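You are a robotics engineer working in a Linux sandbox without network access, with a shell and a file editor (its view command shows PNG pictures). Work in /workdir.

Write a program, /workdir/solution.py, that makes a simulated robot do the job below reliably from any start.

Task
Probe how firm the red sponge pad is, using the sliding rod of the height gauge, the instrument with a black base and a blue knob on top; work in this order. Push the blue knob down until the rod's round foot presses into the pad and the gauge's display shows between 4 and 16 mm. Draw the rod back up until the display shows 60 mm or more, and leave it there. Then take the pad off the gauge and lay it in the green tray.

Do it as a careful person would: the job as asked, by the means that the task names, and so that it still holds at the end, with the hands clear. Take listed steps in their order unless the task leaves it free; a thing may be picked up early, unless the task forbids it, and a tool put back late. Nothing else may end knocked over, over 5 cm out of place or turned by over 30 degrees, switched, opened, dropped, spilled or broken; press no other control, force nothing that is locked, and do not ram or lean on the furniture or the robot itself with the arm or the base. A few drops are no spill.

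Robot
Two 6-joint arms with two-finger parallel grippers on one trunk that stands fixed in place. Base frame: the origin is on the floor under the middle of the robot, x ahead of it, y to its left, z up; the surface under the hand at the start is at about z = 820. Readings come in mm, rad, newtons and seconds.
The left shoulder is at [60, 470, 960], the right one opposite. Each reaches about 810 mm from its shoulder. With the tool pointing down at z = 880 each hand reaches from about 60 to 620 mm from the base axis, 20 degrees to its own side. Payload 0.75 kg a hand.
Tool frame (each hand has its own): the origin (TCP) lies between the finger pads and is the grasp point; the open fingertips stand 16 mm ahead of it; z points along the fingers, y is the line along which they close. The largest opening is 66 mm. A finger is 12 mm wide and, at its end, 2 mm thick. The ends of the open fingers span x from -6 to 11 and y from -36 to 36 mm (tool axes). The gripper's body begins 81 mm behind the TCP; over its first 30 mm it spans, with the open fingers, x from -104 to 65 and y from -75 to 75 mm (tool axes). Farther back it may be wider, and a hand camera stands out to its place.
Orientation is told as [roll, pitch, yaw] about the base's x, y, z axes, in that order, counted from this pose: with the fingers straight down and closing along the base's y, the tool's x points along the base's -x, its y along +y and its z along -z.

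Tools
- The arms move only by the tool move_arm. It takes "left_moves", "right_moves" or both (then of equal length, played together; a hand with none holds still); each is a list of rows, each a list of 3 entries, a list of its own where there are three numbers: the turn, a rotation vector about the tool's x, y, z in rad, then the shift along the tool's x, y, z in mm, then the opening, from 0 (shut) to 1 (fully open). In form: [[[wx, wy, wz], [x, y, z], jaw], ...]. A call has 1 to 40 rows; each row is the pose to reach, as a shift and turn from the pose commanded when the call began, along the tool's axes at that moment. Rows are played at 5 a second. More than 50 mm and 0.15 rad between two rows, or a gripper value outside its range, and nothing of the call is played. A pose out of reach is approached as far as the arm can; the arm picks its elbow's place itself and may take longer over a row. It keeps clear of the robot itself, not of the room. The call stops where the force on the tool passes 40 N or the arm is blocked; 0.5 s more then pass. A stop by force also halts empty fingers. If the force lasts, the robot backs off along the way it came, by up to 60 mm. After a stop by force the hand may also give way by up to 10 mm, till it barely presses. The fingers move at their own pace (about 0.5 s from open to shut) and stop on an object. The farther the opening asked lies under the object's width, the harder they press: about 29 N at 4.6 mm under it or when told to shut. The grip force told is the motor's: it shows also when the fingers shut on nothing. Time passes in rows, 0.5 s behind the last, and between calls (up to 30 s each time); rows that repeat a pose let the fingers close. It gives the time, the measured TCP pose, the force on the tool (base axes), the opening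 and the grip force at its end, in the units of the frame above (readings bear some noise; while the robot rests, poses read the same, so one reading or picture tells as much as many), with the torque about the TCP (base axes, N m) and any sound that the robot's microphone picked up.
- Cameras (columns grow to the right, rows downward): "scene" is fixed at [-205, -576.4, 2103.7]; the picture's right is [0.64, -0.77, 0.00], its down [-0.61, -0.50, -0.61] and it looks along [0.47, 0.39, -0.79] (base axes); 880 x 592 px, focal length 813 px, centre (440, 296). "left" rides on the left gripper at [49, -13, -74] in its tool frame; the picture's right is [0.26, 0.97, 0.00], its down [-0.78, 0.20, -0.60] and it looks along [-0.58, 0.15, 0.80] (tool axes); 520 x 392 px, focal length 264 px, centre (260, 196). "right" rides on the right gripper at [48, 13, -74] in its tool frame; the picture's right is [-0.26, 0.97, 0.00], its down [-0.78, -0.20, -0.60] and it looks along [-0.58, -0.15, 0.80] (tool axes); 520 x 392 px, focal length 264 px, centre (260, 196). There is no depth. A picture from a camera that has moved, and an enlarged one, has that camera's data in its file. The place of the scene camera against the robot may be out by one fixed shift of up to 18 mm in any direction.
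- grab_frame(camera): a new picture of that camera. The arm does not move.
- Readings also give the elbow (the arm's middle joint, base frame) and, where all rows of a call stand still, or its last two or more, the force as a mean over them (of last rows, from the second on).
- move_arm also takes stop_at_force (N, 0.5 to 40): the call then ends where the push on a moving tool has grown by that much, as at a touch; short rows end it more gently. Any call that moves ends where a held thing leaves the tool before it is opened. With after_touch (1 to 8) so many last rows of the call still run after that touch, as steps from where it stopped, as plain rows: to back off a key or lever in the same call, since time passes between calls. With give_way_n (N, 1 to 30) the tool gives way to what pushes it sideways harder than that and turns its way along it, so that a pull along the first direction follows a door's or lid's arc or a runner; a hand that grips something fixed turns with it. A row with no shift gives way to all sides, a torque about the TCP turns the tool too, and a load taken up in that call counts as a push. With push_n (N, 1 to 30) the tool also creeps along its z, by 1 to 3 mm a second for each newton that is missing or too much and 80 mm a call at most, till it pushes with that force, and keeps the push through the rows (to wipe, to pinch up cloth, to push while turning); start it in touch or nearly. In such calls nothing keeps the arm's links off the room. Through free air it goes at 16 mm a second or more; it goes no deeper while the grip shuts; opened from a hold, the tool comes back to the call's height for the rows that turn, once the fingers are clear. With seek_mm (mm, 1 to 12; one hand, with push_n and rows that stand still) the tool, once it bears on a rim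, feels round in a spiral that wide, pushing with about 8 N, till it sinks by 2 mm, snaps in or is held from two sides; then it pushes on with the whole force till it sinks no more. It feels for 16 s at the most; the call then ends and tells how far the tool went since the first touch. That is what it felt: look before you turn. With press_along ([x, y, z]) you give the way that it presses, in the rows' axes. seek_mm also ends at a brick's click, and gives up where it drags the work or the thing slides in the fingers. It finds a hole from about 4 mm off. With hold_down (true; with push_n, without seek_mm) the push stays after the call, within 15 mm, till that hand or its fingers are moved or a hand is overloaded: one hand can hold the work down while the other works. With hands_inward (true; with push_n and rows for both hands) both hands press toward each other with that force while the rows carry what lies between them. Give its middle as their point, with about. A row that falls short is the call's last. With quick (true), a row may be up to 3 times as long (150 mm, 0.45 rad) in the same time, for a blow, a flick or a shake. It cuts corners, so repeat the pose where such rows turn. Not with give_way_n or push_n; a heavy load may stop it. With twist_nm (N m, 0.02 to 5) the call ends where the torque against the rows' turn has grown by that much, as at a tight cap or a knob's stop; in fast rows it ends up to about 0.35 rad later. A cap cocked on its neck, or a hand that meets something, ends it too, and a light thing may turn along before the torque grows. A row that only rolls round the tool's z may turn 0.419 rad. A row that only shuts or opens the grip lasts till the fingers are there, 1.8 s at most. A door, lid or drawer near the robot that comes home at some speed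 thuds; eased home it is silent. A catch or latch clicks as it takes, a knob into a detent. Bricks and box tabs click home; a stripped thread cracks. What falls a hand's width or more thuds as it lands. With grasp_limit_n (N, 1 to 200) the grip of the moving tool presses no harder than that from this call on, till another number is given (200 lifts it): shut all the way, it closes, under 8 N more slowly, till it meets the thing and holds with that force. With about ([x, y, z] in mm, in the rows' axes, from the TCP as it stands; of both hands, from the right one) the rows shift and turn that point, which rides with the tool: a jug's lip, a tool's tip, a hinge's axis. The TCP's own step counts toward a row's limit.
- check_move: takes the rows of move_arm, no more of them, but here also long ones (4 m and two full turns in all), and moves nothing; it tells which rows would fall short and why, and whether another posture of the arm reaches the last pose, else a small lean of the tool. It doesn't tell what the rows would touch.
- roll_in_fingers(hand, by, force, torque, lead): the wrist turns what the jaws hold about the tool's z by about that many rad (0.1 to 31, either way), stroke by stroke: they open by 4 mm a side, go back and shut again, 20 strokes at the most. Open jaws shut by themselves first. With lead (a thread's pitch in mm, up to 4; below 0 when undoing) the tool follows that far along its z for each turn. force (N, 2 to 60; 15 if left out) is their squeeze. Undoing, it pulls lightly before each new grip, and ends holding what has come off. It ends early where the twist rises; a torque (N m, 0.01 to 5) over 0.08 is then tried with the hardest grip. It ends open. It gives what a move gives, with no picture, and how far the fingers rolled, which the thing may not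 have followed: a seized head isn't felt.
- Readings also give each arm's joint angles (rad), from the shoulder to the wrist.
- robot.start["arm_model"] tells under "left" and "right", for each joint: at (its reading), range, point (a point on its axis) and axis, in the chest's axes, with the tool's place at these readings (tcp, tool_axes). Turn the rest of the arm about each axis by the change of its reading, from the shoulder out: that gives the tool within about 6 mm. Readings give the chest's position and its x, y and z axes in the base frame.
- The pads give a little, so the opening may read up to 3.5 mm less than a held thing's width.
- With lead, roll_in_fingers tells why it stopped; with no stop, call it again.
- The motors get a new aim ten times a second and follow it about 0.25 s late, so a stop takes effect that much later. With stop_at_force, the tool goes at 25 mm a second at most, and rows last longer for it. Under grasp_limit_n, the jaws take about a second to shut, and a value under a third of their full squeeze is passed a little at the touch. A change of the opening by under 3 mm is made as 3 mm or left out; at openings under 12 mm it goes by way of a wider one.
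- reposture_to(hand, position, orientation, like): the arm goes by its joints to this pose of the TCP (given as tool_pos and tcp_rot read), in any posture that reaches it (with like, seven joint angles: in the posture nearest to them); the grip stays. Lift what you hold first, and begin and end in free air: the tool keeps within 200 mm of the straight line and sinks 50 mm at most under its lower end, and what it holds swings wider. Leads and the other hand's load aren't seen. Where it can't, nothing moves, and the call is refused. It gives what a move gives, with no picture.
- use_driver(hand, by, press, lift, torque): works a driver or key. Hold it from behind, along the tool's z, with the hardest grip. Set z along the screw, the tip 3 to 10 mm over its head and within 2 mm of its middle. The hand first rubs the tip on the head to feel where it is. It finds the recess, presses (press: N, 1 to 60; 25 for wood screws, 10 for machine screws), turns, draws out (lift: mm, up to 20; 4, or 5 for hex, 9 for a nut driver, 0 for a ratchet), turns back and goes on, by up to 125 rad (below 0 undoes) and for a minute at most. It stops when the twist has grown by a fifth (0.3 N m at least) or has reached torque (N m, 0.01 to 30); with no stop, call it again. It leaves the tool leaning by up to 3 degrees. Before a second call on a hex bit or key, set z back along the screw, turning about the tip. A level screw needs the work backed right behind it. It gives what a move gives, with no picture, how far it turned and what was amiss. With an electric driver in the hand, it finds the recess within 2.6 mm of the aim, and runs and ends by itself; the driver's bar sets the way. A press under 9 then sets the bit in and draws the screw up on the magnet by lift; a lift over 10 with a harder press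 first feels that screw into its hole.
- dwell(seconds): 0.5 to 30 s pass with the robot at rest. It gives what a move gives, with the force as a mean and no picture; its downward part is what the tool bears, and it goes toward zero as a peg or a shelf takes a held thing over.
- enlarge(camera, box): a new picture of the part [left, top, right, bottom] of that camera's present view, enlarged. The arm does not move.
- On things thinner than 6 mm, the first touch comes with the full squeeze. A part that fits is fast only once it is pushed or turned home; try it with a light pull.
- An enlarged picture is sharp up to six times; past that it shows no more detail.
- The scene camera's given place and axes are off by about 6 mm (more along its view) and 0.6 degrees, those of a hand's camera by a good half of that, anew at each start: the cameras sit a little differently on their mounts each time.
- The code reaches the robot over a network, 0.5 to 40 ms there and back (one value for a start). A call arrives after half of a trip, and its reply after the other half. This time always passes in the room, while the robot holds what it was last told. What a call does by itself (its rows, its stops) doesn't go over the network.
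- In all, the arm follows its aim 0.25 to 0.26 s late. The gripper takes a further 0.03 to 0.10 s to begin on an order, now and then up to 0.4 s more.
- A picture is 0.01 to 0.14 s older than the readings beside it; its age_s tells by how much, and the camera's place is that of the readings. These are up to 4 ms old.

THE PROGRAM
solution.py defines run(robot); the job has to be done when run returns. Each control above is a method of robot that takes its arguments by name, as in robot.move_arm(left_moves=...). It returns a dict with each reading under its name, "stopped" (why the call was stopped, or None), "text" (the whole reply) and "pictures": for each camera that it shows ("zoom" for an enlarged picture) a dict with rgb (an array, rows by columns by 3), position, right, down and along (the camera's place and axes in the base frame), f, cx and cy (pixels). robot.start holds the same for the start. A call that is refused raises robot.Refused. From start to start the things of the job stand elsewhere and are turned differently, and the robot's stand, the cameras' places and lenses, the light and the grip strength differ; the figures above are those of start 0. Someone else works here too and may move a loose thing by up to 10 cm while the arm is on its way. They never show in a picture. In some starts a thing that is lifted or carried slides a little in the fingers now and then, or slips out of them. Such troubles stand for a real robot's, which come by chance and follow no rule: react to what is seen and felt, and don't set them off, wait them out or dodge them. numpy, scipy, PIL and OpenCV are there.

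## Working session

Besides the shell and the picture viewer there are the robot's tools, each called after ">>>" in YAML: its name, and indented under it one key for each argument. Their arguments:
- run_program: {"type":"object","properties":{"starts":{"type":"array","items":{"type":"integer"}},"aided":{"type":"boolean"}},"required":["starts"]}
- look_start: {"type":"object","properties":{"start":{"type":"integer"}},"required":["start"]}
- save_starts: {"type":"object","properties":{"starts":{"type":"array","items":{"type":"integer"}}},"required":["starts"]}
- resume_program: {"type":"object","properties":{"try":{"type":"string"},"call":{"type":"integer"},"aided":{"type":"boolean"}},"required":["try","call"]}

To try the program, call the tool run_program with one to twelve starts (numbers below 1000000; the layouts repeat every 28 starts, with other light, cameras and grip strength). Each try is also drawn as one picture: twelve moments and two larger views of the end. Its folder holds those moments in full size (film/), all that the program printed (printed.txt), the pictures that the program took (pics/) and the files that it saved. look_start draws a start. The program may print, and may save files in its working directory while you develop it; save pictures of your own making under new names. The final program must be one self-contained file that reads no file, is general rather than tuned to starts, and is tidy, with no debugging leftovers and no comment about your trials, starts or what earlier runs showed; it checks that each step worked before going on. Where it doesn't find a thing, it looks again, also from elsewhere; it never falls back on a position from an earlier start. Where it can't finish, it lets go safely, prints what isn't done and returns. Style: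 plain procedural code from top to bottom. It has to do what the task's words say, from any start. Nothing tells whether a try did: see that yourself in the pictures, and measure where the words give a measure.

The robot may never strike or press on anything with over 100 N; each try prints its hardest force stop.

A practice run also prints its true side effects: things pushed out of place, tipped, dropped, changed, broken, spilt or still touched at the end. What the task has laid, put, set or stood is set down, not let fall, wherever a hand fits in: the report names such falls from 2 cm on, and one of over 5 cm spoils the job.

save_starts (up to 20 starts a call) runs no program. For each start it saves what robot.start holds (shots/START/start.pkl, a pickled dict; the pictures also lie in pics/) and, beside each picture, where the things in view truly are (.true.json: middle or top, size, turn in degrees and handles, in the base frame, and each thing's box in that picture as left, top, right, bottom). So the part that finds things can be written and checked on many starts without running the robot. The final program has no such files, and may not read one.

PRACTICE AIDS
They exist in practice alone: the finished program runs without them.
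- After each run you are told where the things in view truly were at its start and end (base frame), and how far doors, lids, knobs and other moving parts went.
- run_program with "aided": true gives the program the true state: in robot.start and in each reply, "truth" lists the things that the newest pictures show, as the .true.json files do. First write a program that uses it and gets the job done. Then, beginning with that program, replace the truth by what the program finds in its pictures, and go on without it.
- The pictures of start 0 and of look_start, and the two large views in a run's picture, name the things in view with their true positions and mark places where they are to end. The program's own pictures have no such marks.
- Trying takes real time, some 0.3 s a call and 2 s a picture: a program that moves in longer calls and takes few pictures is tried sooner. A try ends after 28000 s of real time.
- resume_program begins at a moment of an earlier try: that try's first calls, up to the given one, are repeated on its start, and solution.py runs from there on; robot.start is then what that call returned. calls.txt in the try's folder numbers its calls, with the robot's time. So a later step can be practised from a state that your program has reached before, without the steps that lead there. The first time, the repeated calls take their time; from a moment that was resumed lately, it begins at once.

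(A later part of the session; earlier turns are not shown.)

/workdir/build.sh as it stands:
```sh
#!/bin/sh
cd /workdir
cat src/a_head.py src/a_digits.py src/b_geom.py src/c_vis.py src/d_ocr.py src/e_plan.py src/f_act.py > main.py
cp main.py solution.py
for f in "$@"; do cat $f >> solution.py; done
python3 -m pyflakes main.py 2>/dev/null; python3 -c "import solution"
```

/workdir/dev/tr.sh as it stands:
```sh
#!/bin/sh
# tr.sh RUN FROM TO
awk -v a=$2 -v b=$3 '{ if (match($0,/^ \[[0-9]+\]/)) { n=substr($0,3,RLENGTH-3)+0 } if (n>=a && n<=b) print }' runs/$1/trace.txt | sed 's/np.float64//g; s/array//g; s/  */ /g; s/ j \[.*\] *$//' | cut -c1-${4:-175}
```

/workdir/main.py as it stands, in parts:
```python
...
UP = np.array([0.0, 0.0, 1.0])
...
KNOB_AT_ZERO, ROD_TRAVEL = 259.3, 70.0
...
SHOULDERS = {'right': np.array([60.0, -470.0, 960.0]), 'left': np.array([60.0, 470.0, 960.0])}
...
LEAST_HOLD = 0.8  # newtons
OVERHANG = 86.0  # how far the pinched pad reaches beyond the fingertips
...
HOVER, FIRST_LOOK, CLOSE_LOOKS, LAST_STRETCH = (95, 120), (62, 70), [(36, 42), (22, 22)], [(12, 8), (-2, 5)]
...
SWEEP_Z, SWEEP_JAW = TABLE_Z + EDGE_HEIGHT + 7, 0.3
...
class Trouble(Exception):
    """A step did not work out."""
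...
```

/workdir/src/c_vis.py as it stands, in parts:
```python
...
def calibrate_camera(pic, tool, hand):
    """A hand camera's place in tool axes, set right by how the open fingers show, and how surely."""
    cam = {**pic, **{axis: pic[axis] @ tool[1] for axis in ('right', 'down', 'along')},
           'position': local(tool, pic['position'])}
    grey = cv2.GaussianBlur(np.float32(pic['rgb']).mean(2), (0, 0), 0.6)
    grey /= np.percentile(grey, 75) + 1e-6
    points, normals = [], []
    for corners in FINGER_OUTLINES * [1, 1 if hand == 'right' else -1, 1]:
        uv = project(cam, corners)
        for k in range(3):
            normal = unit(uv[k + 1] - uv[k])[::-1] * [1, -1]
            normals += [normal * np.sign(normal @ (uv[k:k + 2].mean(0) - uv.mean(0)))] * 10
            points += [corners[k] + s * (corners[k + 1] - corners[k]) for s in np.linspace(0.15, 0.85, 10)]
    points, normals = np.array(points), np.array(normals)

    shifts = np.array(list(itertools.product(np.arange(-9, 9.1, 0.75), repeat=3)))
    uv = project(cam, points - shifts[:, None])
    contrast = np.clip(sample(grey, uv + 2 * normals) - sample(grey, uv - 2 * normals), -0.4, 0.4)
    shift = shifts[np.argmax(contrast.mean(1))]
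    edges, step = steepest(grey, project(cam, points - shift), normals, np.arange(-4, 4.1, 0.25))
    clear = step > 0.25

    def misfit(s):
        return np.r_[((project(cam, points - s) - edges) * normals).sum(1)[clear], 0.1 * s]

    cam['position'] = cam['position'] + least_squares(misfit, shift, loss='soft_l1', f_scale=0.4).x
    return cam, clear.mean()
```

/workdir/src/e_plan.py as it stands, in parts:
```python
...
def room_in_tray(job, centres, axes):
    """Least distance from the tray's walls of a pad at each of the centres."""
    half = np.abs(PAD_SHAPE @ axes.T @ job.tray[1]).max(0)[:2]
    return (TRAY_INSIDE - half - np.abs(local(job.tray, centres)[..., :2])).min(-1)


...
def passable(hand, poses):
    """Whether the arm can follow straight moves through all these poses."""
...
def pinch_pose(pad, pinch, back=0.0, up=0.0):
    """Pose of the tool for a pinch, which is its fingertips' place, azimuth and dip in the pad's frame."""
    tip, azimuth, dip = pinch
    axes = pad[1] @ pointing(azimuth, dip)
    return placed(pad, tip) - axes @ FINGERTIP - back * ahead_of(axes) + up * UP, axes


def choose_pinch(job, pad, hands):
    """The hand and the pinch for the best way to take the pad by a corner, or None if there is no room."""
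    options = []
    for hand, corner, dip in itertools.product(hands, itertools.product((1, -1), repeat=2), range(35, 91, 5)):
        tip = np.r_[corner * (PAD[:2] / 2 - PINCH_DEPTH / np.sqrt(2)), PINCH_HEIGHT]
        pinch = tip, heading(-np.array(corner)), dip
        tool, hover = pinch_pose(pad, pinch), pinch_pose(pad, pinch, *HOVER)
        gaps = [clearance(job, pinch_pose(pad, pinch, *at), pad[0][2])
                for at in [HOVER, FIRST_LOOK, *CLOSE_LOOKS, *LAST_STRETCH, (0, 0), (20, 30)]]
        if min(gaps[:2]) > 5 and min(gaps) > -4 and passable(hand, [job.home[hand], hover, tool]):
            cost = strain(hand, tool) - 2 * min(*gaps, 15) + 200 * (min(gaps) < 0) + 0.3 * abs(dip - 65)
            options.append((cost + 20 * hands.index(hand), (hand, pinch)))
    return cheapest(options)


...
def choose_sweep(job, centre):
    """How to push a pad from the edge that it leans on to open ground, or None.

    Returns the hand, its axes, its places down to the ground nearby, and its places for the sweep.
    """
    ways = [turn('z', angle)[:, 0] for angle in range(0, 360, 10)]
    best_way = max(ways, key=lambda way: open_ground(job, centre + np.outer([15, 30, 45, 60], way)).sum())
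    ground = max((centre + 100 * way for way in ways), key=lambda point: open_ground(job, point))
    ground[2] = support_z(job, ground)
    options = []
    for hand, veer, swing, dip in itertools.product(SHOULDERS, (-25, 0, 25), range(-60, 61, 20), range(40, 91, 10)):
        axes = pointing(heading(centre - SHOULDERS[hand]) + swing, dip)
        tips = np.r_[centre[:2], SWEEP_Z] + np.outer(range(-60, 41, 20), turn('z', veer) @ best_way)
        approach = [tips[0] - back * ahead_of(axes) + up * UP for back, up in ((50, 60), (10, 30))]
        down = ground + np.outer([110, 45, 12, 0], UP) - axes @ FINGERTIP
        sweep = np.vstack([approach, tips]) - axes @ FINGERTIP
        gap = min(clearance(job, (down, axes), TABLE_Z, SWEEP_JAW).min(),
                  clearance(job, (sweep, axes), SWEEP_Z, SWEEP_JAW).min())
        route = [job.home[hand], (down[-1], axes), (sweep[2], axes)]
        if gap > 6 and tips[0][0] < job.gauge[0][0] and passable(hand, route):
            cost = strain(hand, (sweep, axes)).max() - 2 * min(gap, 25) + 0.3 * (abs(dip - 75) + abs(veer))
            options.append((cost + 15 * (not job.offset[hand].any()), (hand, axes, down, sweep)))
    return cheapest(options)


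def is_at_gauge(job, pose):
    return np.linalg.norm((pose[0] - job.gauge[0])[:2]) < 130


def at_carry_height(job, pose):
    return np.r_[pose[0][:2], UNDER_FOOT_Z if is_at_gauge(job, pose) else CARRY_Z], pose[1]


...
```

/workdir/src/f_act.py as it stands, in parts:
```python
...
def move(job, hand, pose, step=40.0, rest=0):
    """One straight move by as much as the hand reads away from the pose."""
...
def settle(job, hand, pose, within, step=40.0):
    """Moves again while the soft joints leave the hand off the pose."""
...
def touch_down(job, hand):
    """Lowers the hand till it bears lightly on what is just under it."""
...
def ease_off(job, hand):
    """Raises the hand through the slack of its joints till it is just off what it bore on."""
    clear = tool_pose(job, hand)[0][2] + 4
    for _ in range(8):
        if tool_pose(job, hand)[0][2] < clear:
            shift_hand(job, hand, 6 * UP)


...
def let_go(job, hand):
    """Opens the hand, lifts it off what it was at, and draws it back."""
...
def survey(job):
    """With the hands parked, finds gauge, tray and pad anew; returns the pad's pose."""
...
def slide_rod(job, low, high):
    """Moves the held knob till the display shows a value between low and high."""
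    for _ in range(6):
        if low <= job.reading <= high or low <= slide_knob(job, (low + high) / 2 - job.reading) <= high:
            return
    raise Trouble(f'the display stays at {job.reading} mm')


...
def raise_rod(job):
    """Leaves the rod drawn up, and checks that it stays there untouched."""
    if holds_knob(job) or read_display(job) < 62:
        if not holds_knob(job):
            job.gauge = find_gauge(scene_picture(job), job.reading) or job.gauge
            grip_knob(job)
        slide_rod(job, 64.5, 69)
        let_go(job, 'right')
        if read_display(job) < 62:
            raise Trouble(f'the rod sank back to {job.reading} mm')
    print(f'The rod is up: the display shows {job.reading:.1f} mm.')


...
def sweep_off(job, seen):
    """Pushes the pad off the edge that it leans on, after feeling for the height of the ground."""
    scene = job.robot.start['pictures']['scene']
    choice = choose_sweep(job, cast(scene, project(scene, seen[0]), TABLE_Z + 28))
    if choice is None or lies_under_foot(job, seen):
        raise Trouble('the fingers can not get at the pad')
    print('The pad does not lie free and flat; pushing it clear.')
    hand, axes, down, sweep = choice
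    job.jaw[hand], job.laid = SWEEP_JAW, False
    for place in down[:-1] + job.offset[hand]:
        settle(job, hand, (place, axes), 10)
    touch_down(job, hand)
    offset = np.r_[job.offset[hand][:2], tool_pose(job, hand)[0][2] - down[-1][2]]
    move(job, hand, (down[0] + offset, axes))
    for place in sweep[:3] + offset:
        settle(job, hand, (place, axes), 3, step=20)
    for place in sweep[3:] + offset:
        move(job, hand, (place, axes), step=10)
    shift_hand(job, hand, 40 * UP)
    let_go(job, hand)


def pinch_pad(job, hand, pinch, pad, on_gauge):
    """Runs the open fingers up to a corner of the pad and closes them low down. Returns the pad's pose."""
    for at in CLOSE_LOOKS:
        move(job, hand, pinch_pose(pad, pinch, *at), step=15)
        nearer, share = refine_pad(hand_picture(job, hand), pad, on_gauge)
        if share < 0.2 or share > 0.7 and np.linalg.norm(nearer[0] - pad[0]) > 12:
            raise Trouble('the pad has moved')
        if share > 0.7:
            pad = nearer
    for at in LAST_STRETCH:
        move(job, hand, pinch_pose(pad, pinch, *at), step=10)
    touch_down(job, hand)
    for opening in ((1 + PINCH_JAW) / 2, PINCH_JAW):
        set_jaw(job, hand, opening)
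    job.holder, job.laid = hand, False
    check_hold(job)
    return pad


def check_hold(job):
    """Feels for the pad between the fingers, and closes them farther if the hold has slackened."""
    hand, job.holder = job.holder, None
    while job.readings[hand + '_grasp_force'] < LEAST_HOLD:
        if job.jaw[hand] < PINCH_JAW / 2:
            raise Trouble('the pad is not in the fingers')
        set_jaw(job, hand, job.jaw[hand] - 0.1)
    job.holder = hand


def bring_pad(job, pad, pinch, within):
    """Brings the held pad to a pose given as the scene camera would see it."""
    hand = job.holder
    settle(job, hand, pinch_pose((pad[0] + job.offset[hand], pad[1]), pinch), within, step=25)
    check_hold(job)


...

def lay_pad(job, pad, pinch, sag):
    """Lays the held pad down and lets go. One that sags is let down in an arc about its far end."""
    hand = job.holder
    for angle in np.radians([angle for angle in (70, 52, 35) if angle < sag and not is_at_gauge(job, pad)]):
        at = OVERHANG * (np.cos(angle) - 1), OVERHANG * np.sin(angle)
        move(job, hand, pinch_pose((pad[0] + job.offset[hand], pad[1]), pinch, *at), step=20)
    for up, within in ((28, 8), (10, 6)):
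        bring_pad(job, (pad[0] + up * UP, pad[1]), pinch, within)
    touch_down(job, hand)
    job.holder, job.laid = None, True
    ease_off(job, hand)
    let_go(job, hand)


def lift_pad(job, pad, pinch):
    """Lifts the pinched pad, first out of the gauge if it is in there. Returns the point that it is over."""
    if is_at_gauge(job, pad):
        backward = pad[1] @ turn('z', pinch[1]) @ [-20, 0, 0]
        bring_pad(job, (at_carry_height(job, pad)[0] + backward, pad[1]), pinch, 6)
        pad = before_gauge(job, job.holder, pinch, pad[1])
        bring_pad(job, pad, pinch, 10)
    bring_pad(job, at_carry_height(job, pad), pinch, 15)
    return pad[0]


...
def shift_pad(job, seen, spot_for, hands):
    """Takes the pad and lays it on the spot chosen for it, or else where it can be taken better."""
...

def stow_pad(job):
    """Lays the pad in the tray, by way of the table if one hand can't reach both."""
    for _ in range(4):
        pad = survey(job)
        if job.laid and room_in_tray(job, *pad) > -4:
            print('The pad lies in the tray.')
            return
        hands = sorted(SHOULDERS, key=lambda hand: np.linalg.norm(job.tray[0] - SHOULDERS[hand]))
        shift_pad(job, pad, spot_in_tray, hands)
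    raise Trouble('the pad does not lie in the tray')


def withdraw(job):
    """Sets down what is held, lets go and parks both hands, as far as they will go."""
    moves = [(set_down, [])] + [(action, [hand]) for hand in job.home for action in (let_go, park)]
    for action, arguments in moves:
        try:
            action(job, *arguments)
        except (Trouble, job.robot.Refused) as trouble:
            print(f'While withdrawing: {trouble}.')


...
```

```bash
cd /workdir; python - <<'E'
import sys; sys.path.insert(0,'dev'); from edit import *
sub('src/c_vis.py',"np.arange(-9, 9.1, 0.75)","np.arange(-12, 12.1, 0.75)")
sub('src/f_act.py',"""def check_hold(job):
    \"\"\"Feels for the pad between the fingers, and closes them farther if the hold has slackened.\"\"\"
    hand, job.holder = job.holder, None
    while job.readings[hand + '_grasp_force'] < LEAST_HOLD:
""","""def is_slack(job, hand):
    \"\"\"Whether the grip is weak. Single readings scatter, so a low one is taken again.\"\"\"
    if job.readings[hand + '_grasp_force'] < LEAST_HOLD:
        job.readings.update(job.robot.dwell(seconds=0.5))
    return job.readings[hand + '_grasp_force'] < LEAST_HOLD


def check_hold(job):
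    \"\"\"Feels for the pad between the fingers, and closes them farther if the hold has slackened.\"\"\"
    hand, job.holder = job.holder, None
    while is_slack(job, hand):
""")
cut('src/f_act.py','def lay_pad(','def lift_pad(','''def lay_pad(job, pad, pinch, sag):
    """Lays the held pad down and lets go. One that sags is let down in an arc about its far end."""
    hand = job.holder
    target = pad[0] + job.offset[hand], pad[1]
    for angle in np.radians([angle for angle in (70, 52, 35) if angle < sag and not is_at_gauge(job, pad)]):
        move(job, hand, pinch_pose(target, pinch, OVERHANG * (np.cos(angle) - 1), OVERHANG * np.sin(angle)), step=20)
    bring_pad(job, (pad[0] + 28 * UP, pad[1]), pinch, 8)
    job.holder, job.laid = None, True
    settle(job, hand, pinch_pose(target, pinch, up=10), 6, step=25)
    touch_down(job, hand)
    ease_off(job, hand)
    let_go(job, hand)


''')
sub('src/f_act.py',"    job.jaw[hand], job.laid = SWEEP_JAW, False\n","    job.jaw[hand] = SWEEP_JAW\n")
sub('src/f_act.py',"    job.holder, job.laid = hand, False\n","    job.holder = hand\n")
cut('src/f_act.py','def stow_pad(','def withdraw(','''def stow_pad(job):
    """Lays the pad in the tray, by way of the table if one hand can't reach both.

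    A pad that has fallen into the tray is taken up and laid anew, once.
    """
    for _ in range(4):
        pad = survey(job)
        is_in_tray = room_in_tray(job, *pad) > -4
        if is_in_tray and job.laid:
            print('The pad lies in the tray.')
            return
        job.laid = is_in_tray
        hands = sorted(SHOULDERS, key=lambda hand: np.linalg.norm(job.tray[0] - SHOULDERS[hand]))
        shift_pad(job, pad, spot_in_tray, hands)
    raise Trouble('the pad does not lie in the tray')


''')
sub('src/e_plan.py',"""        tool, hover = pinch_pose(pad, pinch), pinch_pose(pad, pinch, *HOVER)
""","""        tool, hover = pinch_pose(pad, pinch), pinch_pose(pad, pinch, *HOVER)
        route = [job.home[hand], hover, tool, pinch_pose(at_carry_height(job, pad), pinch)]
""")
sub('src/e_plan.py',"passable(hand, [job.home[hand], hover, tool]):","passable(hand, route):")
E
./build.sh; python dev/t23.py; cat dev/t9.py; cat dev/x6.py
```

```text
start tray pad dx dy yaw calL calR shL shR
0 [ 0.    0.64  0.75 -4.29 -6.   -1.38  0.83  0.85  0.37  0.23]
2 [ 2.78  0.69  0.75 -2.69 -5.33 -1.04  0.86  0.9   0.82  0.8 ]
5 [ 6.95  0.73  0.76 -1.93 -4.09 -0.73  0.88  0.93  1.11  1.13]
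50 [4060.5     0.98    0.81    0.87   -1.51    0.04    1.      1.      3.35    3.09]
95 [10378.05     1.       0.85     4.15     1.99     0.93     1.       1.       6.96     6.77]
98 [10799.22     1.       1.       4.85     2.68     1.07     1.       1.       7.71     7.98]
100 [11200.       1.       1.       6.3      3.04     1.35     1.       1.       8.94     9.75]
import sys,pickle,numpy as np,time
sys.path.insert(0,'/workdir')
import main as M
from types import SimpleNamespace as NS
np.set_printoptions(suppress=True,precision=0)
for s in range(28):
    st=pickle.load(open(f'shots/{s}/start.pkl','rb')); pic={**st['pictures']['scene'],'rise':.1}
    job=NS(readings=dict(st),offset={h:np.zeros(3) for h in M.SHOULDERS}); job.home={h:M.tool_pose(job,h) for h in M.SHOULDERS}
    job.gauge=M.find_gauge(pic,68.7); job.tray=M.find_tray(pic); pad=M.find_pad(job,pic)
    t=time.time(); room=0; hand,pinch=M.choose_pinch(job,pad,['left','right']); t1=time.time()-t
    cur=M.pinch_pose(M.at_carry_height(job,pad),pinch,20,0); tp=M.tool_pose; M.tool_pose=lambda j,h:cur; cur=M.pinch_pose(M.before_gauge(job,hand,pinch,pad[1]),pinch)
    ok=M.passable(hand,[M.pinch_pose(pad,pinch),M.pinch_pose(M.at_carry_height(job,pad),pinch,20,0),cur])
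    spot=M.spot_in_tray(job,hand,pinch); tag='tray'
    if spot is None: spot=M.spot_on_table(job,hand,pinch); tag='TABLE'
    M.tool_pose=tp
    o=f"{s} {hand} room {room:.0f} az {M.heading(M.pinch_pose(pad,pinch)[1][:,2]):.0f} dip {pinch[2]} out {ok} {M.heading(cur[1][:,2]):.0f} {tag}"
    if spot: o+=f" {spot[0][0]} dip {spot[1][2]} room {M.room_in_tray(job,*spot[0]):.0f} strain {M.strain(hand,M.pinch_pose(*spot)):.0f}"
    if spot and tag=='TABLE':
        r=0; h,p=M.choose_pinch(job,spot[0],['left','right']); cur=M.pinch_pose(M.at_carry_height(job,spot[0]),p); M.tool_pose=lambda j,h:cur
        s2=M.spot_in_tray(job,h,p); M.tool_pose=tp
        o+=f" -> {h} dip {p[2]} room {r:.0f} {s2 and (s2[0][0],s2[1][2])}"
    print(o,f'{t1:.1f}s {time.time()-t-t1:.1f}s')
_S = {'swing': False}
_bring = bring_pad
def loosen(job, by):
    hand = job.holder
    rows = [[[0, 0, 0], [0, 0, 0], job.jaw[hand] + by], [[0, 0, 0], [0, 0, 0], job.jaw[hand]], [[0, 0, 0], [0, 0, 0], job.jaw[hand]]]
    job.readings.update(job.robot.move_arm(**{hand + '_moves': rows}))
def bring_pad(job, pad, pinch, within):
    _bring(job, pad, pinch, within)
    if _S['swing'] and pad[0][2] > 950:
        _S['swing'] = False
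        for by in (0.06, 0.09, 0.12, 0.15):
            loosen(job, by)
            if sag_of(job) > 30 or job.readings[job.holder + '_grasp_force'] < 0.5: break
        print('SWING', by, _tp())
def scatter(job, rng):
    pad = survey(job)
    view = approach_pad(job, pad, ['right', 'left'])
    if view is None: raise Trouble('NOT FLAT ' + _tp())
    hand, pinch, seen = view
    job.offset[hand] = pinch_pad(job, hand, pinch, seen, is_on_gauge(job, pad[0]))[0] - pad[0]
    held = pad; centre = pad[0]
    if is_at_gauge(job, held):
        bring_pad(job, at_carry_height(job, (centre + held[1] @ turn('z', pinch[1]) @ [-20, 0, 0], held[1])), pinch, 6)
        held = before_gauge(job, hand, pinch, held[1]); bring_pad(job, held, pinch, 10)
    bring_pad(job, at_carry_height(job, held), pinch, 15)
    for _ in range(200):
        kind = rng.choice(['base', 'side', 'end'], p=[.3, .4, .3]); off = rng.uniform(-30, 30)
        if kind == 'base': c = placed(job.gauge, [-68 - rng.uniform(0, 25), rng.uniform(-30, 80), 0])
        elif kind == 'side': c = placed(job.tray, [rng.uniform(-120, 120), rng.choice([-1, 1]) * (91 + off), 0])
        else: c = placed(job.tray, [rng.choice([-1, 1]) * (126 + off), rng.uniform(-85, 85), 0])
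        c[2] = 915 if kind == 'base' else rng.uniform(895, 950)
        goal = c, turn('z', heading(c - SHOULDERS[hand]) + rng.uniform(-40, 40) - pinch[1])
        tool = pinch_pose(goal, pinch)
        if job.gauge[0][0] - 215 < c[0] < 500 and passable(hand, [tool_pose(job, hand), tool]) and clearance(job, tool, 830) > 8 and strain(hand, tool) < 8: break
    bring_pad(job, goal, pinch, 10)
    job.holder = None; job.laid = False
    slow = rng.random() < 0.25
    if slow:
        for o in (0.58, 0.66, 0.74): set_jaw(job, hand, o)
    set_jaw(job, hand, 1.0)
    withdraw(job); scene_picture(job)
    print('DROP', kind, 'slow' * slow, f"[{_T['n']}]", _tp(), 'tray', job.tray[0].round(), round(heading(job.tray[1][:, 0])))
_sweep = sweep_off
def sweep_off(job, seen):
    _sweep(job, seen); scene_picture(job); print('  swept'.strip(), f"[{_T['n']}]", _tp())
def run(robot):
    job = SimpleNamespace(
        robot=robot, readings=dict(robot.start), cameras={}, gauge=None, tray=None,
        jaw={hand: 1.0 for hand in SHOULDERS}, offset={hand: np.zeros(3) for hand in SHOULDERS},
        reading=ROD_TRAVEL, holder=None, laid=False)
    job.home = {hand: tool_pose(job, hand) for hand in SHOULDERS}
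    calibrate(job)
    rng = np.random.default_rng(int(robot.start['pictures']['scene']['rgb'].sum()) + SEED)
    for trial in range(NTRIAL):
        if trial == 0 and SWING: _S['swing'] = True
        else:
            try: scatter(job, rng)
            except Trouble as e: print('scatter:', e); withdraw(job); job.laid = False
        for k in range(4):
            try:
                stow_pad(job); print('OK', k, f"[{_T['n']}]", _tp(), 'tray', job.tray[0].round(), round(heading(job.tray[1][:, 0]))); break
            except (Trouble, robot.Refused) as e:
                print('T:', str(e)[:70], f"[{_T['n']}]"); withdraw(job)
        else:
            print('FAIL', _tp()); return
SEED, NTRIAL, SWING = 1, 3, False
```

```bash
cd /workdir; python dev/t9.py; ./build.sh src/z_debug.py
```

```text
0 right room 0 az 44 dip 40 out True 44 tray [378.  23. 831.] dip 60 room 38 strain 0 0.1s 0.2s
1 right room 0 az 46 dip 40 out True 56 TABLE [377. -54. 828.] dip 45 room -232 strain 4 -> left dip 65 room 0 (array([387., 193., 831.]), 65) 0.1s 0.7s
2 right room 0 az 45 dip 35 out True 55 tray [334. 178. 831.] dip 55 room 35 strain 4 0.1s 0.1s
3 right room 0 az 45 dip 40 out True 55 TABLE [448. -72. 828.] dip 45 room -174 strain 4 -> left dip 55 room 0 (array([417., 186., 831.]), 65) 0.1s 0.6s
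4 right room 0 az 46 dip 40 out True 56 tray [429. 145. 831.] dip 55 room 36 strain 4 0.1s 0.2s
5 right room 0 az 45 dip 40 out True 55 tray [345. 123. 831.] dip 60 room 32 strain 0 0.1s 0.2s
6 right room 0 az 45 dip 40 out True 45 tray [320. 129. 831.] dip 60 room 38 strain 2 0.1s 0.2s
7 right room 0 az 46 dip 40 out True 46 tray [334.  29. 831.] dip 60 room 31 strain 2 0.1s 0.2s
8 right room 0 az 45 dip 40 out True 55 tray [398.  63. 831.] dip 60 room 36 strain 0 0.1s 0.2s
9 right room 0 az 45 dip 40 out True 55 tray [349. 168. 831.] dip 60 room 30 strain 4 0.1s 0.2s
10 right room 0 az 45 dip 40 out True 55 tray [413. 170. 831.] dip 55 room 34 strain 5 0.1s 0.2s
11 right room 0 az 45 dip 40 out True 55 tray [404. 123. 831.] dip 60 room 37 strain 2 0.1s 0.2s
12 right room 0 az 45 dip 40 out True 55 tray [379. 178. 831.] dip 55 room 35 strain 4 0.1s 0.2s
13 right room 0 az 45 dip 40 out True 55 tray [297. 155. 831.] dip 60 room 32 strain 3 0.1s 0.2s
14 right room 0 az 45 dip 40 out True 55 tray [315.  52. 831.] dip 60 room 43 strain 0 0.1s 0.2s
15 right room 0 az 45 dip 40 out True 55 tray [340. 176. 831.] dip 55 room 30 strain 4 0.1s 0.2s
16 right room 0 az 45 dip 35 out True 55 tray [357. 233. 831.] dip 40 room 29 strain 5 0.1s 0.1s
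17 right room 0 az 44 dip 40 out True 44 tray [477. 111. 831.] dip 50 room 30 strain 2 0.1s 0.2s
18 right room 0 az 45 dip 40 out True 55 tray [465.  71. 831.] dip 60 room 41 strain 1 0.1s 0.2s
19 right room 0 az 45 dip 40 out True 55 tray [376. 121. 831.] dip 60 room 31 strain 1 0.1s 0.2s
20 right room 0 az 45 dip 40 out True 55 tray [305.  88. 831.] dip 60 room 32 strain 0 0.1s 0.2s
21 right room 0 az 44 dip 40 out True 54 TABLE [441. -45. 828.] dip 45 room -196 strain 3 -> left dip 65 room 0 (array([400., 205., 831.]), 65) 0.1s 0.7s
22 right room 0 az 45 dip 35 out True 55 tray [291. 186. 831.] dip 55 room 30 strain 4 0.1s 0.1s
23 right room 0 az 45 dip 35 out True 55 TABLE [379. -77. 828.] dip 45 room -217 strain 4 -> left dip 65 room 0 (array([347., 215., 831.]), 65) 0.1s 0.7s
24 right room 0 az 45 dip 40 out True 55 tray [370. 176. 831.] dip 60 room 38 strain 5 0.1s 0.2s
25 right room 0 az 46 dip 40 out True 46 tray [413. 163. 831.] dip 50 room 30 strain 4 0.1s 0.2s
26 right room 0 az 45 dip 40 out True 55 tray [319.  -4. 831.] dip 60 room 31 strain 7 0.1s 0.2s
27 right room 0 az 45 dip 40 out True 55 tray [408.  75. 831.] dip 60 room 37 strain 2 0.1s 0.2s
```

>>> run_program:
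  starts: [145612,156813,168014,179215,190416,201617,212818,224019,235220,246421,257622,268823]

```text
start 145612: the program ran to its end; ended at 83 s after 79 calls; force stops 0; side effects: none; picture: runs/039_start145612/film.png
truly, at the start (base frame, mm): gauge plunger middle [583.0, -210.0, 1026.0], slid to 1.3 (shut 0.0, open 70.0); scouring pad middle [563.0, -210.0, 868.0]; green tray top [379.0, 144.0, 823.0], turned 84.0 degrees
truly, at the end (base frame, mm): gauge plunger middle [583.0, -210.0, 1024.0], slid to 3.5 (shut 0.0, open 70.0); scouring pad middle [390.0, 186.0, 832.0]; green tray top [379.0, 143.0, 823.0], turned 84.0 degrees
truly, parts that move: gauge plunger slides from 0 (shut) to 70 (open) mm: 1.3 at the start, 1.3 to 56.7 on the way, 3.5 at the end; round table index button slides from 0 (shut) to 4 (open) mm: -0 at the start, -0 to -0 on the way, -0 at the end; round table power switch turns from 0 (shut) to 90 (open) degrees: 0 at the start, 0 to 0 on the way, 0 at the end; upper bench drawer slides from 0 (shut) to 360 (open) mm: 0 at the start, 0 to 0 on the way, 0 at the end
Rod pressed down: the display shows 13.3 mm.
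The rod is up: the display shows 66.7 mm.
The pad lies in the tray.
The rod is up: the display shows 66.5 mm.
Done.

start 156813: the program ran to its end; ended at 98 s after 90 calls; force stops 0; side effects: none; picture: runs/039_start156813/film.png
truly, at the start (base frame, mm): gauge plunger middle [533.0, -210.0, 1026.0], slid to 1.3 (shut 0.0, open 70.0); scouring pad middle [513.0, -210.0, 868.0]; green tray top [332.0, 153.0, 823.0], turned -7.0 degrees
truly, at the end (base frame, mm): gauge plunger middle [533.0, -210.0, 1023.0], slid to 4.8 (shut 0.0, open 70.0); scouring pad middle [311.0, 181.0, 832.0]; green tray top [332.0, 153.0, 823.0], turned -7.0 degrees
truly, parts that move: gauge plunger slides from 0 (shut) to 70 (open) mm: 1.3 at the start, 1.3 to 58 on the way, 4.8 at the end; round table index button slides from 0 (shut) to 4 (open) mm: -0 at the start, -0 to -0 on the way, -0 at the end; round table power switch turns from 0 (shut) to 90 (open) degrees: 0 at the start, 0 to 0 on the way, 0 at the end
Rod pressed down: the display shows 12.0 mm.
The rod is up: the display shows 65.3 mm.
The pad lies in the tray.
The rod is up: the display shows 65.2 mm.
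Done.

start 168014: the program ran to its end; ended at 78 s after 76 calls; force stops 0; side effects: none; picture: runs/039_start168014/film.png
truly, at the start (base frame, mm): gauge plunger middle [533.0, -210.0, 1026.0], slid to 1.3 (shut 0.0, open 70.0); scouring pad middle [513.0, -210.0, 868.0]; green tray top [327.0, 26.0, 823.0], turned 103.0 degrees
truly, at the end (base frame, mm): gauge plunger middle [533.0, -209.0, 1023.0], slid to 4.1 (shut 0.0, open 70.0); scouring pad middle [327.0, 61.0, 832.0]; green tray top [326.0, 25.0, 823.0], turned 103.0 degrees; steel flange middle [637.0, 325.0, 891.0], turned -90.0 degrees
truly, parts that move: gauge plunger slides from 0 (shut) to 70 (open) mm: 1.3 at the start, 1.3 to 57.2 on the way, 4.1 at the end; round table index button slides from 0 (shut) to 4 (open) mm: -0 at the start, -0 to -0 on the way, -0 at the end; round table power switch turns from 0 (shut) to 90 (open) degrees: 0 at the start, 0 to 0 on the way, 0 at the end
Rod pressed down: the display shows 12.8 mm.
The rod is up: the display shows 66.0 mm.
The pad lies in the tray.
The rod is up: the display shows 65.9 mm.
Done.

start 179215: the program ran to its end; ended at 94 s after 87 calls; force stops 0; side effects: none; picture: runs/039_start179215/film.png
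truly, at the start (base frame, mm): gauge plunger middle [533.0, -210.0, 1026.0], slid to 1.3 (shut 0.0, open 70.0); scouring pad middle [513.0, -210.0, 868.0]; green tray top [335.0, 152.0, 823.0], turned -110.0 degrees
truly, at the end (base frame, mm): gauge plunger middle [533.0, -210.0, 1024.0], slid to 3.2 (shut 0.0, open 70.0); scouring pad middle [351.0, 187.0, 832.0]; green tray top [335.0, 152.0, 823.0], turned -110.0 degrees; steel flange middle [637.0, 325.0, 891.0], turned -90.0 degrees
truly, parts that move: gauge plunger slides from 0 (shut) to 70 (open) mm: 1.3 at the start, 1.3 to 57 on the way, 3.2 at the end; round table index button slides from 0 (shut) to 4 (open) mm: -0 at the start, -0 to -0 on the way, -0 at the end; round table power switch turns from 0 (shut) to 90 (open) degrees: 0 at the start, 0 to 0 on the way, 0 at the end; scale tare button slides from 0 (shut) to 4 (open) mm: -0 at the start, -0 to -0 on the way, -0 at the end; upper bench drawer slides from 0 (shut) to 360 (open) mm: 0 at the start, 0 to 0 on the way, 0 at the end
Rod pressed down: the display shows 13.0 mm.
The rod is up: the display shows 67.0 mm.
The pad lies in the tray.
The rod is up: the display shows 66.8 mm.
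Done.

start 190416: the program ran to its end; ended at 115 s after 106 calls; force stops 0; side effects: none; picture: runs/039_start190416/film.png
truly, at the start (base frame, mm): gauge plunger middle [533.0, -210.0, 1026.0], slid to 1.3 (shut 0.0, open 70.0); scouring pad middle [513.0, -210.0, 868.0]; green tray top [352.0, 183.0, 823.0], turned -72.0 degrees; green tray middle [352.0, 183.0, 840.0], turned -72.0 degrees
truly, at the end (base frame, mm): gauge plunger middle [533.0, -209.0, 1025.0], slid to 2.8 (shut 0.0, open 70.0); scouring pad middle [375.0, 160.0, 832.0]; green tray top [352.0, 183.0, 823.0], turned -72.0 degrees; green tray middle [352.0, 183.0, 840.0], turned -72.0 degrees; steel flange middle [637.0, 325.0, 891.0], turned -90.0 degrees
truly, parts that move: gauge plunger slides from 0 (shut) to 70 (open) mm: 1.3 at the start, 1.3 to 56.7 on the way, 2.8 at the end; round table index button slides from 0 (shut) to 4 (open) mm: -0 at the start, -0 to -0 on the way, -0 at the end; round table power switch turns from 0 (shut) to 90 (open) degrees: 0 at the start, 0 to 0 on the way, 0 at the end; upper bench drawer slides from 0 (shut) to 360 (open) mm: 0 at the start, 0 to 0 on the way, 0 at the end; small round table turns from 0 (shut) to 360 (open) degrees: -0 at the start, -0 to -0 on the way, -0 at the end
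Rod pressed down: the display shows 13.3 mm.
The rod is up: the display shows 67.4 mm.
The pad is slipping; putting it down for a new hold.
Trying to lay the pad in the tray: the pad is not in the fingers.
The pad lies in the tray.
The rod is up: the display shows 67.2 mm.
Done.

start 201617: the program ran to its end; ended at 81 s after 78 calls; force stops 0; side effects: none; picture: runs/039_start201617/film.png
truly, at the start (base frame, mm): gauge plunger middle [583.0, -260.0, 1026.0], slid to 1.3 (shut 0.0, open 70.0); scouring pad middle [563.0, -260.0, 868.0]; green tray top [430.0, 78.0, 823.0], turned -132.0 degrees
truly, at the end (base frame, mm): gauge plunger middle [583.0, -260.0, 1025.0], slid to 2.8 (shut 0.0, open 70.0); scouring pad middle [457.0, 123.0, 832.0]; green tray top [430.0, 78.0, 823.0], turned -132.0 degrees
truly, parts that move: gauge plunger slides from 0 (shut) to 70 (open) mm: 1.3 at the start, 1.3 to 56.9 on the way, 2.8 at the end; round table index button slides from 0 (shut) to 4 (open) mm: -0 at the start, -0 to -0 on the way, -0 at the end; round table power switch turns from 0 (shut) to 90 (open) degrees: 0 at the start, 0 to 0 on the way, 0 at the end; small round table turns from 0 (shut) to 360 (open) degrees: -0 at the start, -0 to -0 on the way, -0 at the end
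Rod pressed down: the display shows 13.1 mm.
The rod is up: the display shows 67.4 mm.
The pad lies in the tray.
The rod is up: the display shows 67.2 mm.
Done.

start 212818: the program ran to its end; ended at 91 s after 89 calls; force stops 0; side effects: none; picture: runs/039_start212818/film.png
truly, at the start (base frame, mm): gauge plunger middle [583.0, -210.0, 1026.0], slid to 1.3 (shut 0.0, open 70.0); scouring pad middle [563.0, -210.0, 868.0]; green tray top [476.0, 65.0, 823.0], turned -93.0 degrees
truly, at the end (base frame, mm): gauge plunger middle [583.0, -209.0, 1026.0], slid to 1.0 (shut 0.0, open 70.0); scouring pad middle [476.0, 90.0, 832.0]; green tray top [475.0, 64.0, 823.0], turned -93.0 degrees
truly, parts that move: gauge plunger slides from 0 (shut) to 70 (open) mm: 1.3 at the start, 0.4 to 57.7 on the way, 1 at the end; round table index button slides from 0 (shut) to 4 (open) mm: -0 at the start, -0 to -0 on the way, -0 at the end; round table power switch turns from 0 (shut) to 90 (open) degrees: 0 at the start, 0 to 0 on the way, 0 at the end; scale power button slides from 0 (shut) to 4 (open) mm: -0 at the start, -0 to -0 on the way, -0 at the end
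Rod pressed down: the display shows 12.3 mm.
Trying to draw the rod back up: the display stays at 69.3 mm.
The rod is up: the display shows 69.2 mm.
The pad lies in the tray.
The rod is up: the display shows 69.0 mm.
Done.

start 224019: the program ran to its end; ended at 80 s after 82 calls; force stops 0; side effects: none; picture: runs/039_start224019/film.png
truly, at the start (base frame, mm): gauge plunger middle [583.0, -160.0, 1026.0], slid to 1.3 (shut 0.0, open 70.0); scouring pad middle [563.0, -160.0, 868.0]; green tray top [379.0, 150.0, 823.0], turned -115.0 degrees
truly, at the end (base frame, mm): gauge plunger middle [583.0, -160.0, 1024.0], slid to 2.9 (shut 0.0, open 70.0); scouring pad middle [370.0, 121.0, 832.0]; green tray top [379.0, 150.0, 823.0], turned -115.0 degrees
truly, parts that move: gauge plunger slides from 0 (shut) to 70 (open) mm: 1.3 at the start, 1.3 to 56.8 on the way, 2.9 at the end; round table index button slides from 0 (shut) to 4 (open) mm: -0 at the start, -0 to -0 on the way, -0 at the end; round table power switch turns from 0 (shut) to 90 (open) degrees: 0 at the start, 0 to 0 on the way, 0 at the end
Rod pressed down: the display shows 13.2 mm.
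The rod is up: the display shows 67.2 mm.
The pad lies in the tray.
The rod is up: the display shows 67.1 mm.
Done.

start 235220: the program ran to its end; ended at 84 s after 81 calls; force stops 0; side effects: none; picture: runs/039_start235220/film.png
truly, at the start (base frame, mm): gauge plunger middle [533.0, -210.0, 1026.0], slid to 1.3 (shut 0.0, open 70.0); scouring pad middle [513.0, -210.0, 868.0]; green tray top [313.0, 63.0, 823.0], turned 80.0 degrees
truly, at the end (base frame, mm): gauge plunger middle [533.0, -209.0, 1025.0], slid to 2.8 (shut 0.0, open 70.0); scouring pad middle [313.0, 97.0, 832.0]; green tray top [313.0, 63.0, 823.0], turned 80.0 degrees; steel flange middle [637.0, 325.0, 891.0], turned -90.0 degrees
truly, parts that move: gauge plunger slides from 0 (shut) to 70 (open) mm: 1.3 at the start, 1.3 to 57 on the way, 2.8 at the end; round table index button slides from 0 (shut) to 4 (open) mm: -0 at the start, -0 to -0 on the way, -0 at the end; round table power switch turns from 0 (shut) to 90 (open) degrees: 0 at the start, 0 to 0 on the way, 0 at the end
Rod pressed down: the display shows 13.1 mm.
The rod is up: the display shows 67.3 mm.
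The pad lies in the tray.
The rod is up: the display shows 67.2 mm.
Done.

start 246421: the program ran to its end; ended at 112 s after 109 calls; force stops 0; side effects: none; picture: runs/039_start246421/film.png
truly, at the start (base frame, mm): gauge plunger middle [583.0, -210.0, 1026.0], slid to 1.3 (shut 0.0, open 70.0); scouring pad middle [563.0, -210.0, 868.0]; green tray top [418.0, 220.0, 823.0], turned 34.0 degrees; green tray middle [418.0, 220.0, 840.0], turned 34.0 degrees
truly, at the end (base frame, mm): gauge plunger middle [583.0, -210.0, 1025.0], slid to 2.5 (shut 0.0, open 70.0); scouring pad middle [381.0, 202.0, 832.0]; green tray top [418.0, 220.0, 823.0], turned 34.0 degrees; green tray middle [418.0, 220.0, 840.0], turned 34.0 degrees
truly, parts that move: gauge plunger slides from 0 (shut) to 70 (open) mm: 1.3 at the start, 1.3 to 57.6 on the way, 2.5 at the end; round table index button slides from 0 (shut) to 4 (open) mm: -0 at the start, -0 to -0 on the way, -0 at the end; round table power switch turns from 0 (shut) to 90 (open) degrees: 0 at the start, 0 to 0 on the way, 0 at the end; small round table turns from 0 (shut) to 360 (open) degrees: -0 at the start, -0 to -0 on the way, -0 at the end
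Rod pressed down: the display shows 12.4 mm.
The rod is up: the display shows 67.6 mm.
The pad lies in the tray.
The rod is up: the display shows 67.5 mm.
Done.

start 257622: the program ran to its end; ended at 83 s after 82 calls; force stops 0; side effects: none; picture: runs/039_start257622/film.png
truly, at the start (base frame, mm): gauge plunger middle [533.0, -210.0, 1026.0], slid to 1.3 (shut 0.0, open 70.0); scouring pad middle [513.0, -210.0, 868.0]; green tray top [332.0, 183.0, 823.0], turned 2.0 degrees; green tray middle [332.0, 183.0, 840.0], turned 2.0 degrees
truly, at the end (base frame, mm): gauge plunger middle [533.0, -209.0, 1024.0], slid to 3.3 (shut 0.0, open 70.0); scouring pad middle [294.0, 180.0, 832.0]; green tray top [332.0, 183.0, 823.0], turned 2.0 degrees; green tray middle [332.0, 183.0, 840.0], turned 2.0 degrees; steel flange middle [637.0, 325.0, 891.0], turned -90.0 degrees
truly, parts that move: gauge plunger slides from 0 (shut) to 70 (open) mm: 1.3 at the start, 1.3 to 57.7 on the way, 3.3 at the end; round table index button slides from 0 (shut) to 4 (open) mm: -0 at the start, -0 to -0 on the way, -0 at the end; round table power switch turns from 0 (shut) to 90 (open) degrees: 0 at the start, 0 to 0 on the way, 0 at the end
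Rod pressed down: the display shows 12.3 mm.
The rod is up: the display shows 66.8 mm.
The pad lies in the tray.
The rod is up: the display shows 66.7 mm.
Done.

start 268823: the program ran to its end; ended at 107 s after 105 calls; force stops 0; side effects: none; picture: runs/039_start268823/film.png
truly, at the start (base frame, mm): gauge plunger middle [533.0, -210.0, 1026.0], slid to 1.3 (shut 0.0, open 70.0); scouring pad middle [513.0, -210.0, 868.0]; green tray top [378.0, 205.0, 823.0], turned 39.0 degrees; green tray middle [378.0, 205.0, 840.0], turned 39.0 degrees
truly, at the end (base frame, mm): gauge plunger middle [533.0, -208.0, 1024.0], slid to 3.0 (shut 0.0, open 70.0); scouring pad middle [359.0, 188.0, 832.0]; green tray top [378.0, 205.0, 823.0], turned 39.0 degrees; green tray middle [378.0, 205.0, 840.0], turned 39.0 degrees; steel flange middle [637.0, 325.0, 891.0], turned -90.0 degrees
truly, parts that move: gauge plunger slides from 0 (shut) to 70 (open) mm: 1.3 at the start, 1.3 to 57.4 on the way, 3 at the end; round table index button slides from 0 (shut) to 4 (open) mm: -0 at the start, -0 to -0 on the way, -0 at the end; round table power switch turns from 0 (shut) to 90 (open) degrees: 0 at the start, 0 to 0 on the way, 0 at the end; small round table turns from 0 (shut) to 360 (open) degrees: -0 at the start, -0 to -0 on the way, -0 at the end
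Rod pressed down: the display shows 12.6 mm.
The rod is up: the display shows 67.2 mm.
The pad lies in the tray.
The rod is up: the display shows 67.0 mm.
Done.
```

```bash
cd /workdir; dev/tr.sh 039_start212818 10 42 170; echo; dev/tr.sh 039_start190416 40 75 170
```

```text
 [10] t=9.2 r to [ 580.2 -205.3 1152. ] err [-0.3 1.3 0.4] [ 0.1 0.2 -0.2] F [-14.4, -11.5, -7.1] w 65.9 0.2
 [11] t=11.0 r to [ 579.9 -204. 1152.4] err [ 2.4 -2.2 -0.2] [-0.1 0.1 -0.2] F [-6.9, -6.7, 0.5] w 25.4 32.9
 [12] t=12.7 r to [ 582.3 -206.2 1103.5] err [0.3 0.4 8.3] [ 0.3 -0.7 -0.1] F [2.9, 2.1, 7.5] w 25.1 33.2
 [13] display 28.7
 [14] t=13.7 r to [ 582.6 -205.8 1103.1] err [-0.2 -0.1 0.3] [ 0. -0.1 0.2] F [3.3, 2.7, 7.3] w 25.0 33.0
 [15] display 20.4
 [16] t=14.7 r to [ 582.4 -205.9 1095.4] err [0.2 0.2 3. ] [-0. -0.4 -0. ] F [3.9, 3.3, 10.1] w 25.0 33.3
 [17] display 15.5
 [18] t=15.7 r to [ 582.6 -205.7 1090.4] err [0.3 0. 6.5] [-0.1 -0.7 0. ] F [5.0, 5.2, 14.2] w 25.0 33.1
 [19] display 14.5
 [20] t=16.7 r to [ 582.9 -205.7 1088.9] err [-0.1 0. 6.9] [ 0.1 -0.6 0.1] F [3.8, 5.9, 16.0] w 25.0 33.2
 [21] display 13.5
 [22] t=17.6 r to [ 582.8 -205.7 1087.8] err [-0.2 0. 6.6] [ 0.1 -0.8 0.2] F [5.9, 6.9, 19.8] w 25.0 33.0
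 [23] display 12.3
Rod pressed down: the display shows 12.3 mm.
 [24] t=19.6 r to [ 582.6 -205.7 1148.9] err [ 1.3 -0.3 -40.3] [-0.2 4.2 -0.5] F [-19.9, -17.1, -3.6] w 24.8 33.1
 [25] display 26.0
 [26] t=21.4 r to [ 583.9 -206. 1149.3] err [ 0. 0.1 -5. ] [-0.2 0.6 -0.5] F [-18.6, -15.1, -5.8] w 24.6 33.2
 [27] display 61.2
 [28] t=22.4 r to [ 583.9 -205.9 1149.8] err [ 0.2 -0.2 2.2] [-0.1 -0.2 -0. ] F [-21.4, -17.9, -6.2] w 24.6 32.6
 [29] display 69.1
 [30] t=23.4 r to [ 584.1 -206.1 1149.8] err [0. 0. 2.7] [ 0. -0. -0.1] F [-16.6, -12.8, -1.7] w 24.6 32.9
 [31] display 69.4
 [32] t=24.4 r to [ 584.1 -206.1 1149.8] err [0. 0.1 2.8] [-0. -0.1 0. ] F [-6.0, -1.2, 1.5] w 24.6 33.2
 [33] display 69.6
 [34] t=25.4 r to [ 584.1 -206. 1149.8] err [0.5 0.1 2.7] [-0.1 -0.5 0.1] F [1.1, 5.9, 8.4] w 24.6 33.0
 [35] display 69.3
Trying to draw the rod back up: the display stays at 69.3 mm.
 [36] t=27.0 r to [ 584.6 -205.9 1152.4] err [0.9 4.4 1.7] [ 0.2 -0.6 1. ] F [6.5, 5.4, 6.1] w 65.8 0.1
 [37] t=27.9 r to [ 585.5 -201.5 1182.1] err [-1.2 -0.2 -6.4] [-0.5 0.4 0.4] F [-9.2, -8.1, -9.8] w 65.8 0.2
 [38] t=29.1 r to [ 492.6 -189. 1213.5] err [ 3.4 5. -1.3] [-0.2 0. 0. ] F [13.2, 14.1, 7.4] w 65.8 0.0
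 [39] t=31.4 r to [ 300.8 -470.1 1158.2] err [-1.7 -4.1 1.8] [ 1.3 -1. -0.2] F [10.4, 0.6, 8.3] w 65.8 0.0
 [40] t=32.3 l to [ 403. -61.1 1092.9] err [ 0.4 0.7 -3.8] [ 0.1 -0. 0. ] F [-8.1, 17.8, -8.6] w 65.9 0.0
 [41] t=33.4 l to [ 340.5 -14.2 1151.6] err [ 0.9 -7.7 -9.9] [ 0.8 0.4 -0.2] F [8.2, -18.1, 7.1] w 65.9 0.0
 [42] t=36.6 l to [ 300.5 469.7 1158.1] err [-3.5 6.3 2.5] [-2.3 -0.5 0. ] F [-9.9, -0.5, -11.5] w 65.9 0.0

 [40] t=38.4 r to [ 469.7 -279.2 920.8] err [-0.5 0.7 -3.3] [ 0. 0.4 -0.2] F [-12.8, -5.9, 2.6] w 65.6 0.1
 [41] pad [ 519.1 -220.2 870.9] [-0.7 -1. -0.7] [-0.2 -0.4 86.8] 1.0 
 [42] t=39.4 r to [ 479.4 -270.8 900.4] err [ 0.9 -1.2 -0.6] [-0. 0.2 -0.3] F [-12.1, -4.8, 5.2] w 65.6 0.1
 [43] pad [ 518.6 -219.9 870.1] [-0.5 0.3 -0.8] [ 0.8 -0.2 86.7] 0.82 
 [44] t=40.4 r to [ 486.4 -263.7 886. ] err [-0. -0.6 -1.3] [-0.1 -0.2 -0. ] F [-11.8, -4.1, 5.7] w 65.6 0.1
 [45] t=41.3 r to [ 496.9 -254.4 883. ] err [ 1.5 -0.3 1.6] [ 0.2 -0.3 0. ] F [-12.2, -5.5, 2.2] w 65.6 0.2
 touch None
 [46] t=43.0 r to [ 500.5 -253.7 877.6] err [0. 0. 0.] [0. 0. 0.] F [-9.6, -3.9, 9.1] w 65.6 0.1
 [47] t=45.1 r to [ 500.5 -253.7 877.6] err [ 0.7 1.5 -0.1] [ 0.2 -0.2 0.4] F [-10.6, -2.4, 5.3] w 48.6 0.7
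 [48] t=46.6 r to [ 501.2 -252.2 877.5] err [0.6 0. 0.1] [ 0.2 0. -0.2] F [-5.0, -2.5, 4.5] w 32.0 3.0
 [48] hold right offset [ 1. -14.3 -0. ] 
 [49] t=47.6 r to [ 482.6 -270.7 905.9] err [ 0.5 -0.2 -14.1] [-0.5 1.6 -0.6] F [13.2, 6.1, -6.7] w 31.7 1.8
 [50] t=48.3 r to [ 482.6 -270.7 905.9] err [-0.4 0.3 0.8] [-0.1 0.2 0.5] F [13.8, 4.7, -6.0] w 31.4 1.4
 [50] hold right offset [ 6.4 -22.3 2.1] 
 [51] t=49.8 r to [ 383.9 -257.4 929.9] err [ 2.9 -2.8 2.2] [ 0.1 -0.6 -0.5] F [13.5, 4.6, -5.3] w 31.4 0.5
 [53] t=52.9 r to [ 385.2 -259.8 932.1] err [-0.5 0.3 0. ] [ 0. -0.1 0.1] F [8.5, 3.6, -3.4] w 25.0 0.6
 [54] hold right offset [ 6.4 -22.3 2.1] 
 [55] t=54.8 r to [ 383.9 -257.4 974.9] err [-4.7 -0.3 -6.6] [-0. 1.1 -0.2] F [-0.6, -2.7, -9.0] w 25.0 0.9
 [55] hold right offset [ 6.4 -22.3 2.1] 
 spot [ 372.4 -175. 828. ] yaw 105 dip 45 room [42.6] gap 24 strain 2.5
The pad is slipping; putting it down for a new hold.
 [56] sag 80 
 [57] t=56.5 r to [ 397.5 -187.8 920.5] err [ 0.9 -1.7 11. ] [ 0.3 -1.5 0.2] F [-10.5, -7.6, 1.7] w 25.0 1.3
 [58] t=57.4 r to [ 385.6 -208.1 907.5] err [5.6 3.8 7.7] [ 0.2 -1.3 0.3] F [2.6, 2.1, 5.7] w 25.0 0.6
 [59] t=58.8 r to [ 376.7 -223.2 889. ] err [-0.8 0.7 0.8] [ 0.1 0.3 -0.3] F [0.0, 2.5, 3.3] w 25.0 0.6
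 [60] t=59.7 r to [ 368.9 -236.6 867.7] err [-0.3 1.3 -0.3] [-0.2 0.1 -0.2] F [1.5, 2.9, 5.4] w 24.6 0.1
 [62] t=62.1 r to [ 368.2 -235.7 867. ] err [-0.9 -0.1 -1. ] [-0.3 -0.1 0.5] F [-1.3, 2.4, 4.2] w 19.5 0.1
 [64] t=64.4 r to [ 367.1 -235.9 865.8] err [0.5 0.1 0.2] [ 0.3 0.1 -0.6] F [1.8, 2.7, 4.5] w 13.4 0.0
 [65] hold None offset None 
 !! check_hold the pad is not in the fingers
Trying to lay the pad in the tray: the pad is not in the fingers.
 [66] t=68.0 r to [ 367.4 -236. 865.8] err [1.6 0.1 1.1] [ 0.2 -0.6 -0.1] F [1.2, 1.9, 1.6] w 65.6 0.1
 [67] t=68.9 r to [ 369. -235.9 894.9] err [ -7.6 -3.1 -17.4] [-1.2 2.5 0.3] F [-2.5, 1.7, -7.5] w 65.6 0.2
 [68] t=69.8 r to [ 369. -235.9 894.9] err [-0.6 -0.5 0.8] [0. 0.2 0. ] F [-0.6, -2.4, -6.4] w 65.6 0.1
 [69] t=70.9 r to [ 331.9 -297.3 966.1] err [6.4 1.6 7.9] [ 0.8 -1.4 -0.1] F [12.6, 5.4, -0.1] w 65.6 0.1
 [70] t=73.4 r to [ 300.6 -469.5 1158.1] err [-4. 0.4 -0.2] [ 0.4 -0.3 0.7] F [-9.4, 0.7, -12.1] w 65.6 0.1
 [71] gauge (([ 532.3, -199.5, 820. ]), (-1.8))
 [71] find green (([352.3, 197.6, 840. ]), (107.7)) 0.88
 [71] find red (([ 382.7, -140.9, 848. ]), (90.4)) 0.99
 [71] find red (([ 388.3, -142. , 828. ]), (90.5)) 1.0
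 pinch ('left', (([29. , 13. , -4.5]), (-135.0), 55))
 [72] t=77.3 l to [302.5 -42. 959. ] err [ 2.7 3.8 -1.5] [1.2 0.4 0.5] F [-5.5, 14.0, -0.7] w 65.9 0.0
 [73] t=78.2 l to [326.1 -65.1 909. ] err [-4.3 -0.6 1.1] [ 0.6 -0. -0.5] F [-6.4, 15.8, 1.3] w 65.9 0.1
 [74] pad [ 393.5 -149.9 827.3] [ 5.2 -7.9 -0.7] [ 2.5 1.4 92.5] 0.94 
 [75] t=79.6 l to [348.3 -92.5 880.2] err [ 1.8 -1.2 -0. ] [-0.6 -0. -0.3] F [-9.2, 18.5, 1.2] w 65.9 0.1
```

```bash
cd /workdir; python - <<'E'
import sys; sys.path.insert(0,'dev'); from edit import *
sub('src/f_act.py',"slide_rod(job, 64.5, 69)","slide_rod(job, 63.5, ROD_TRAVEL)")
E
./build.sh src/z_debug.py
```

```text
(no output)
```

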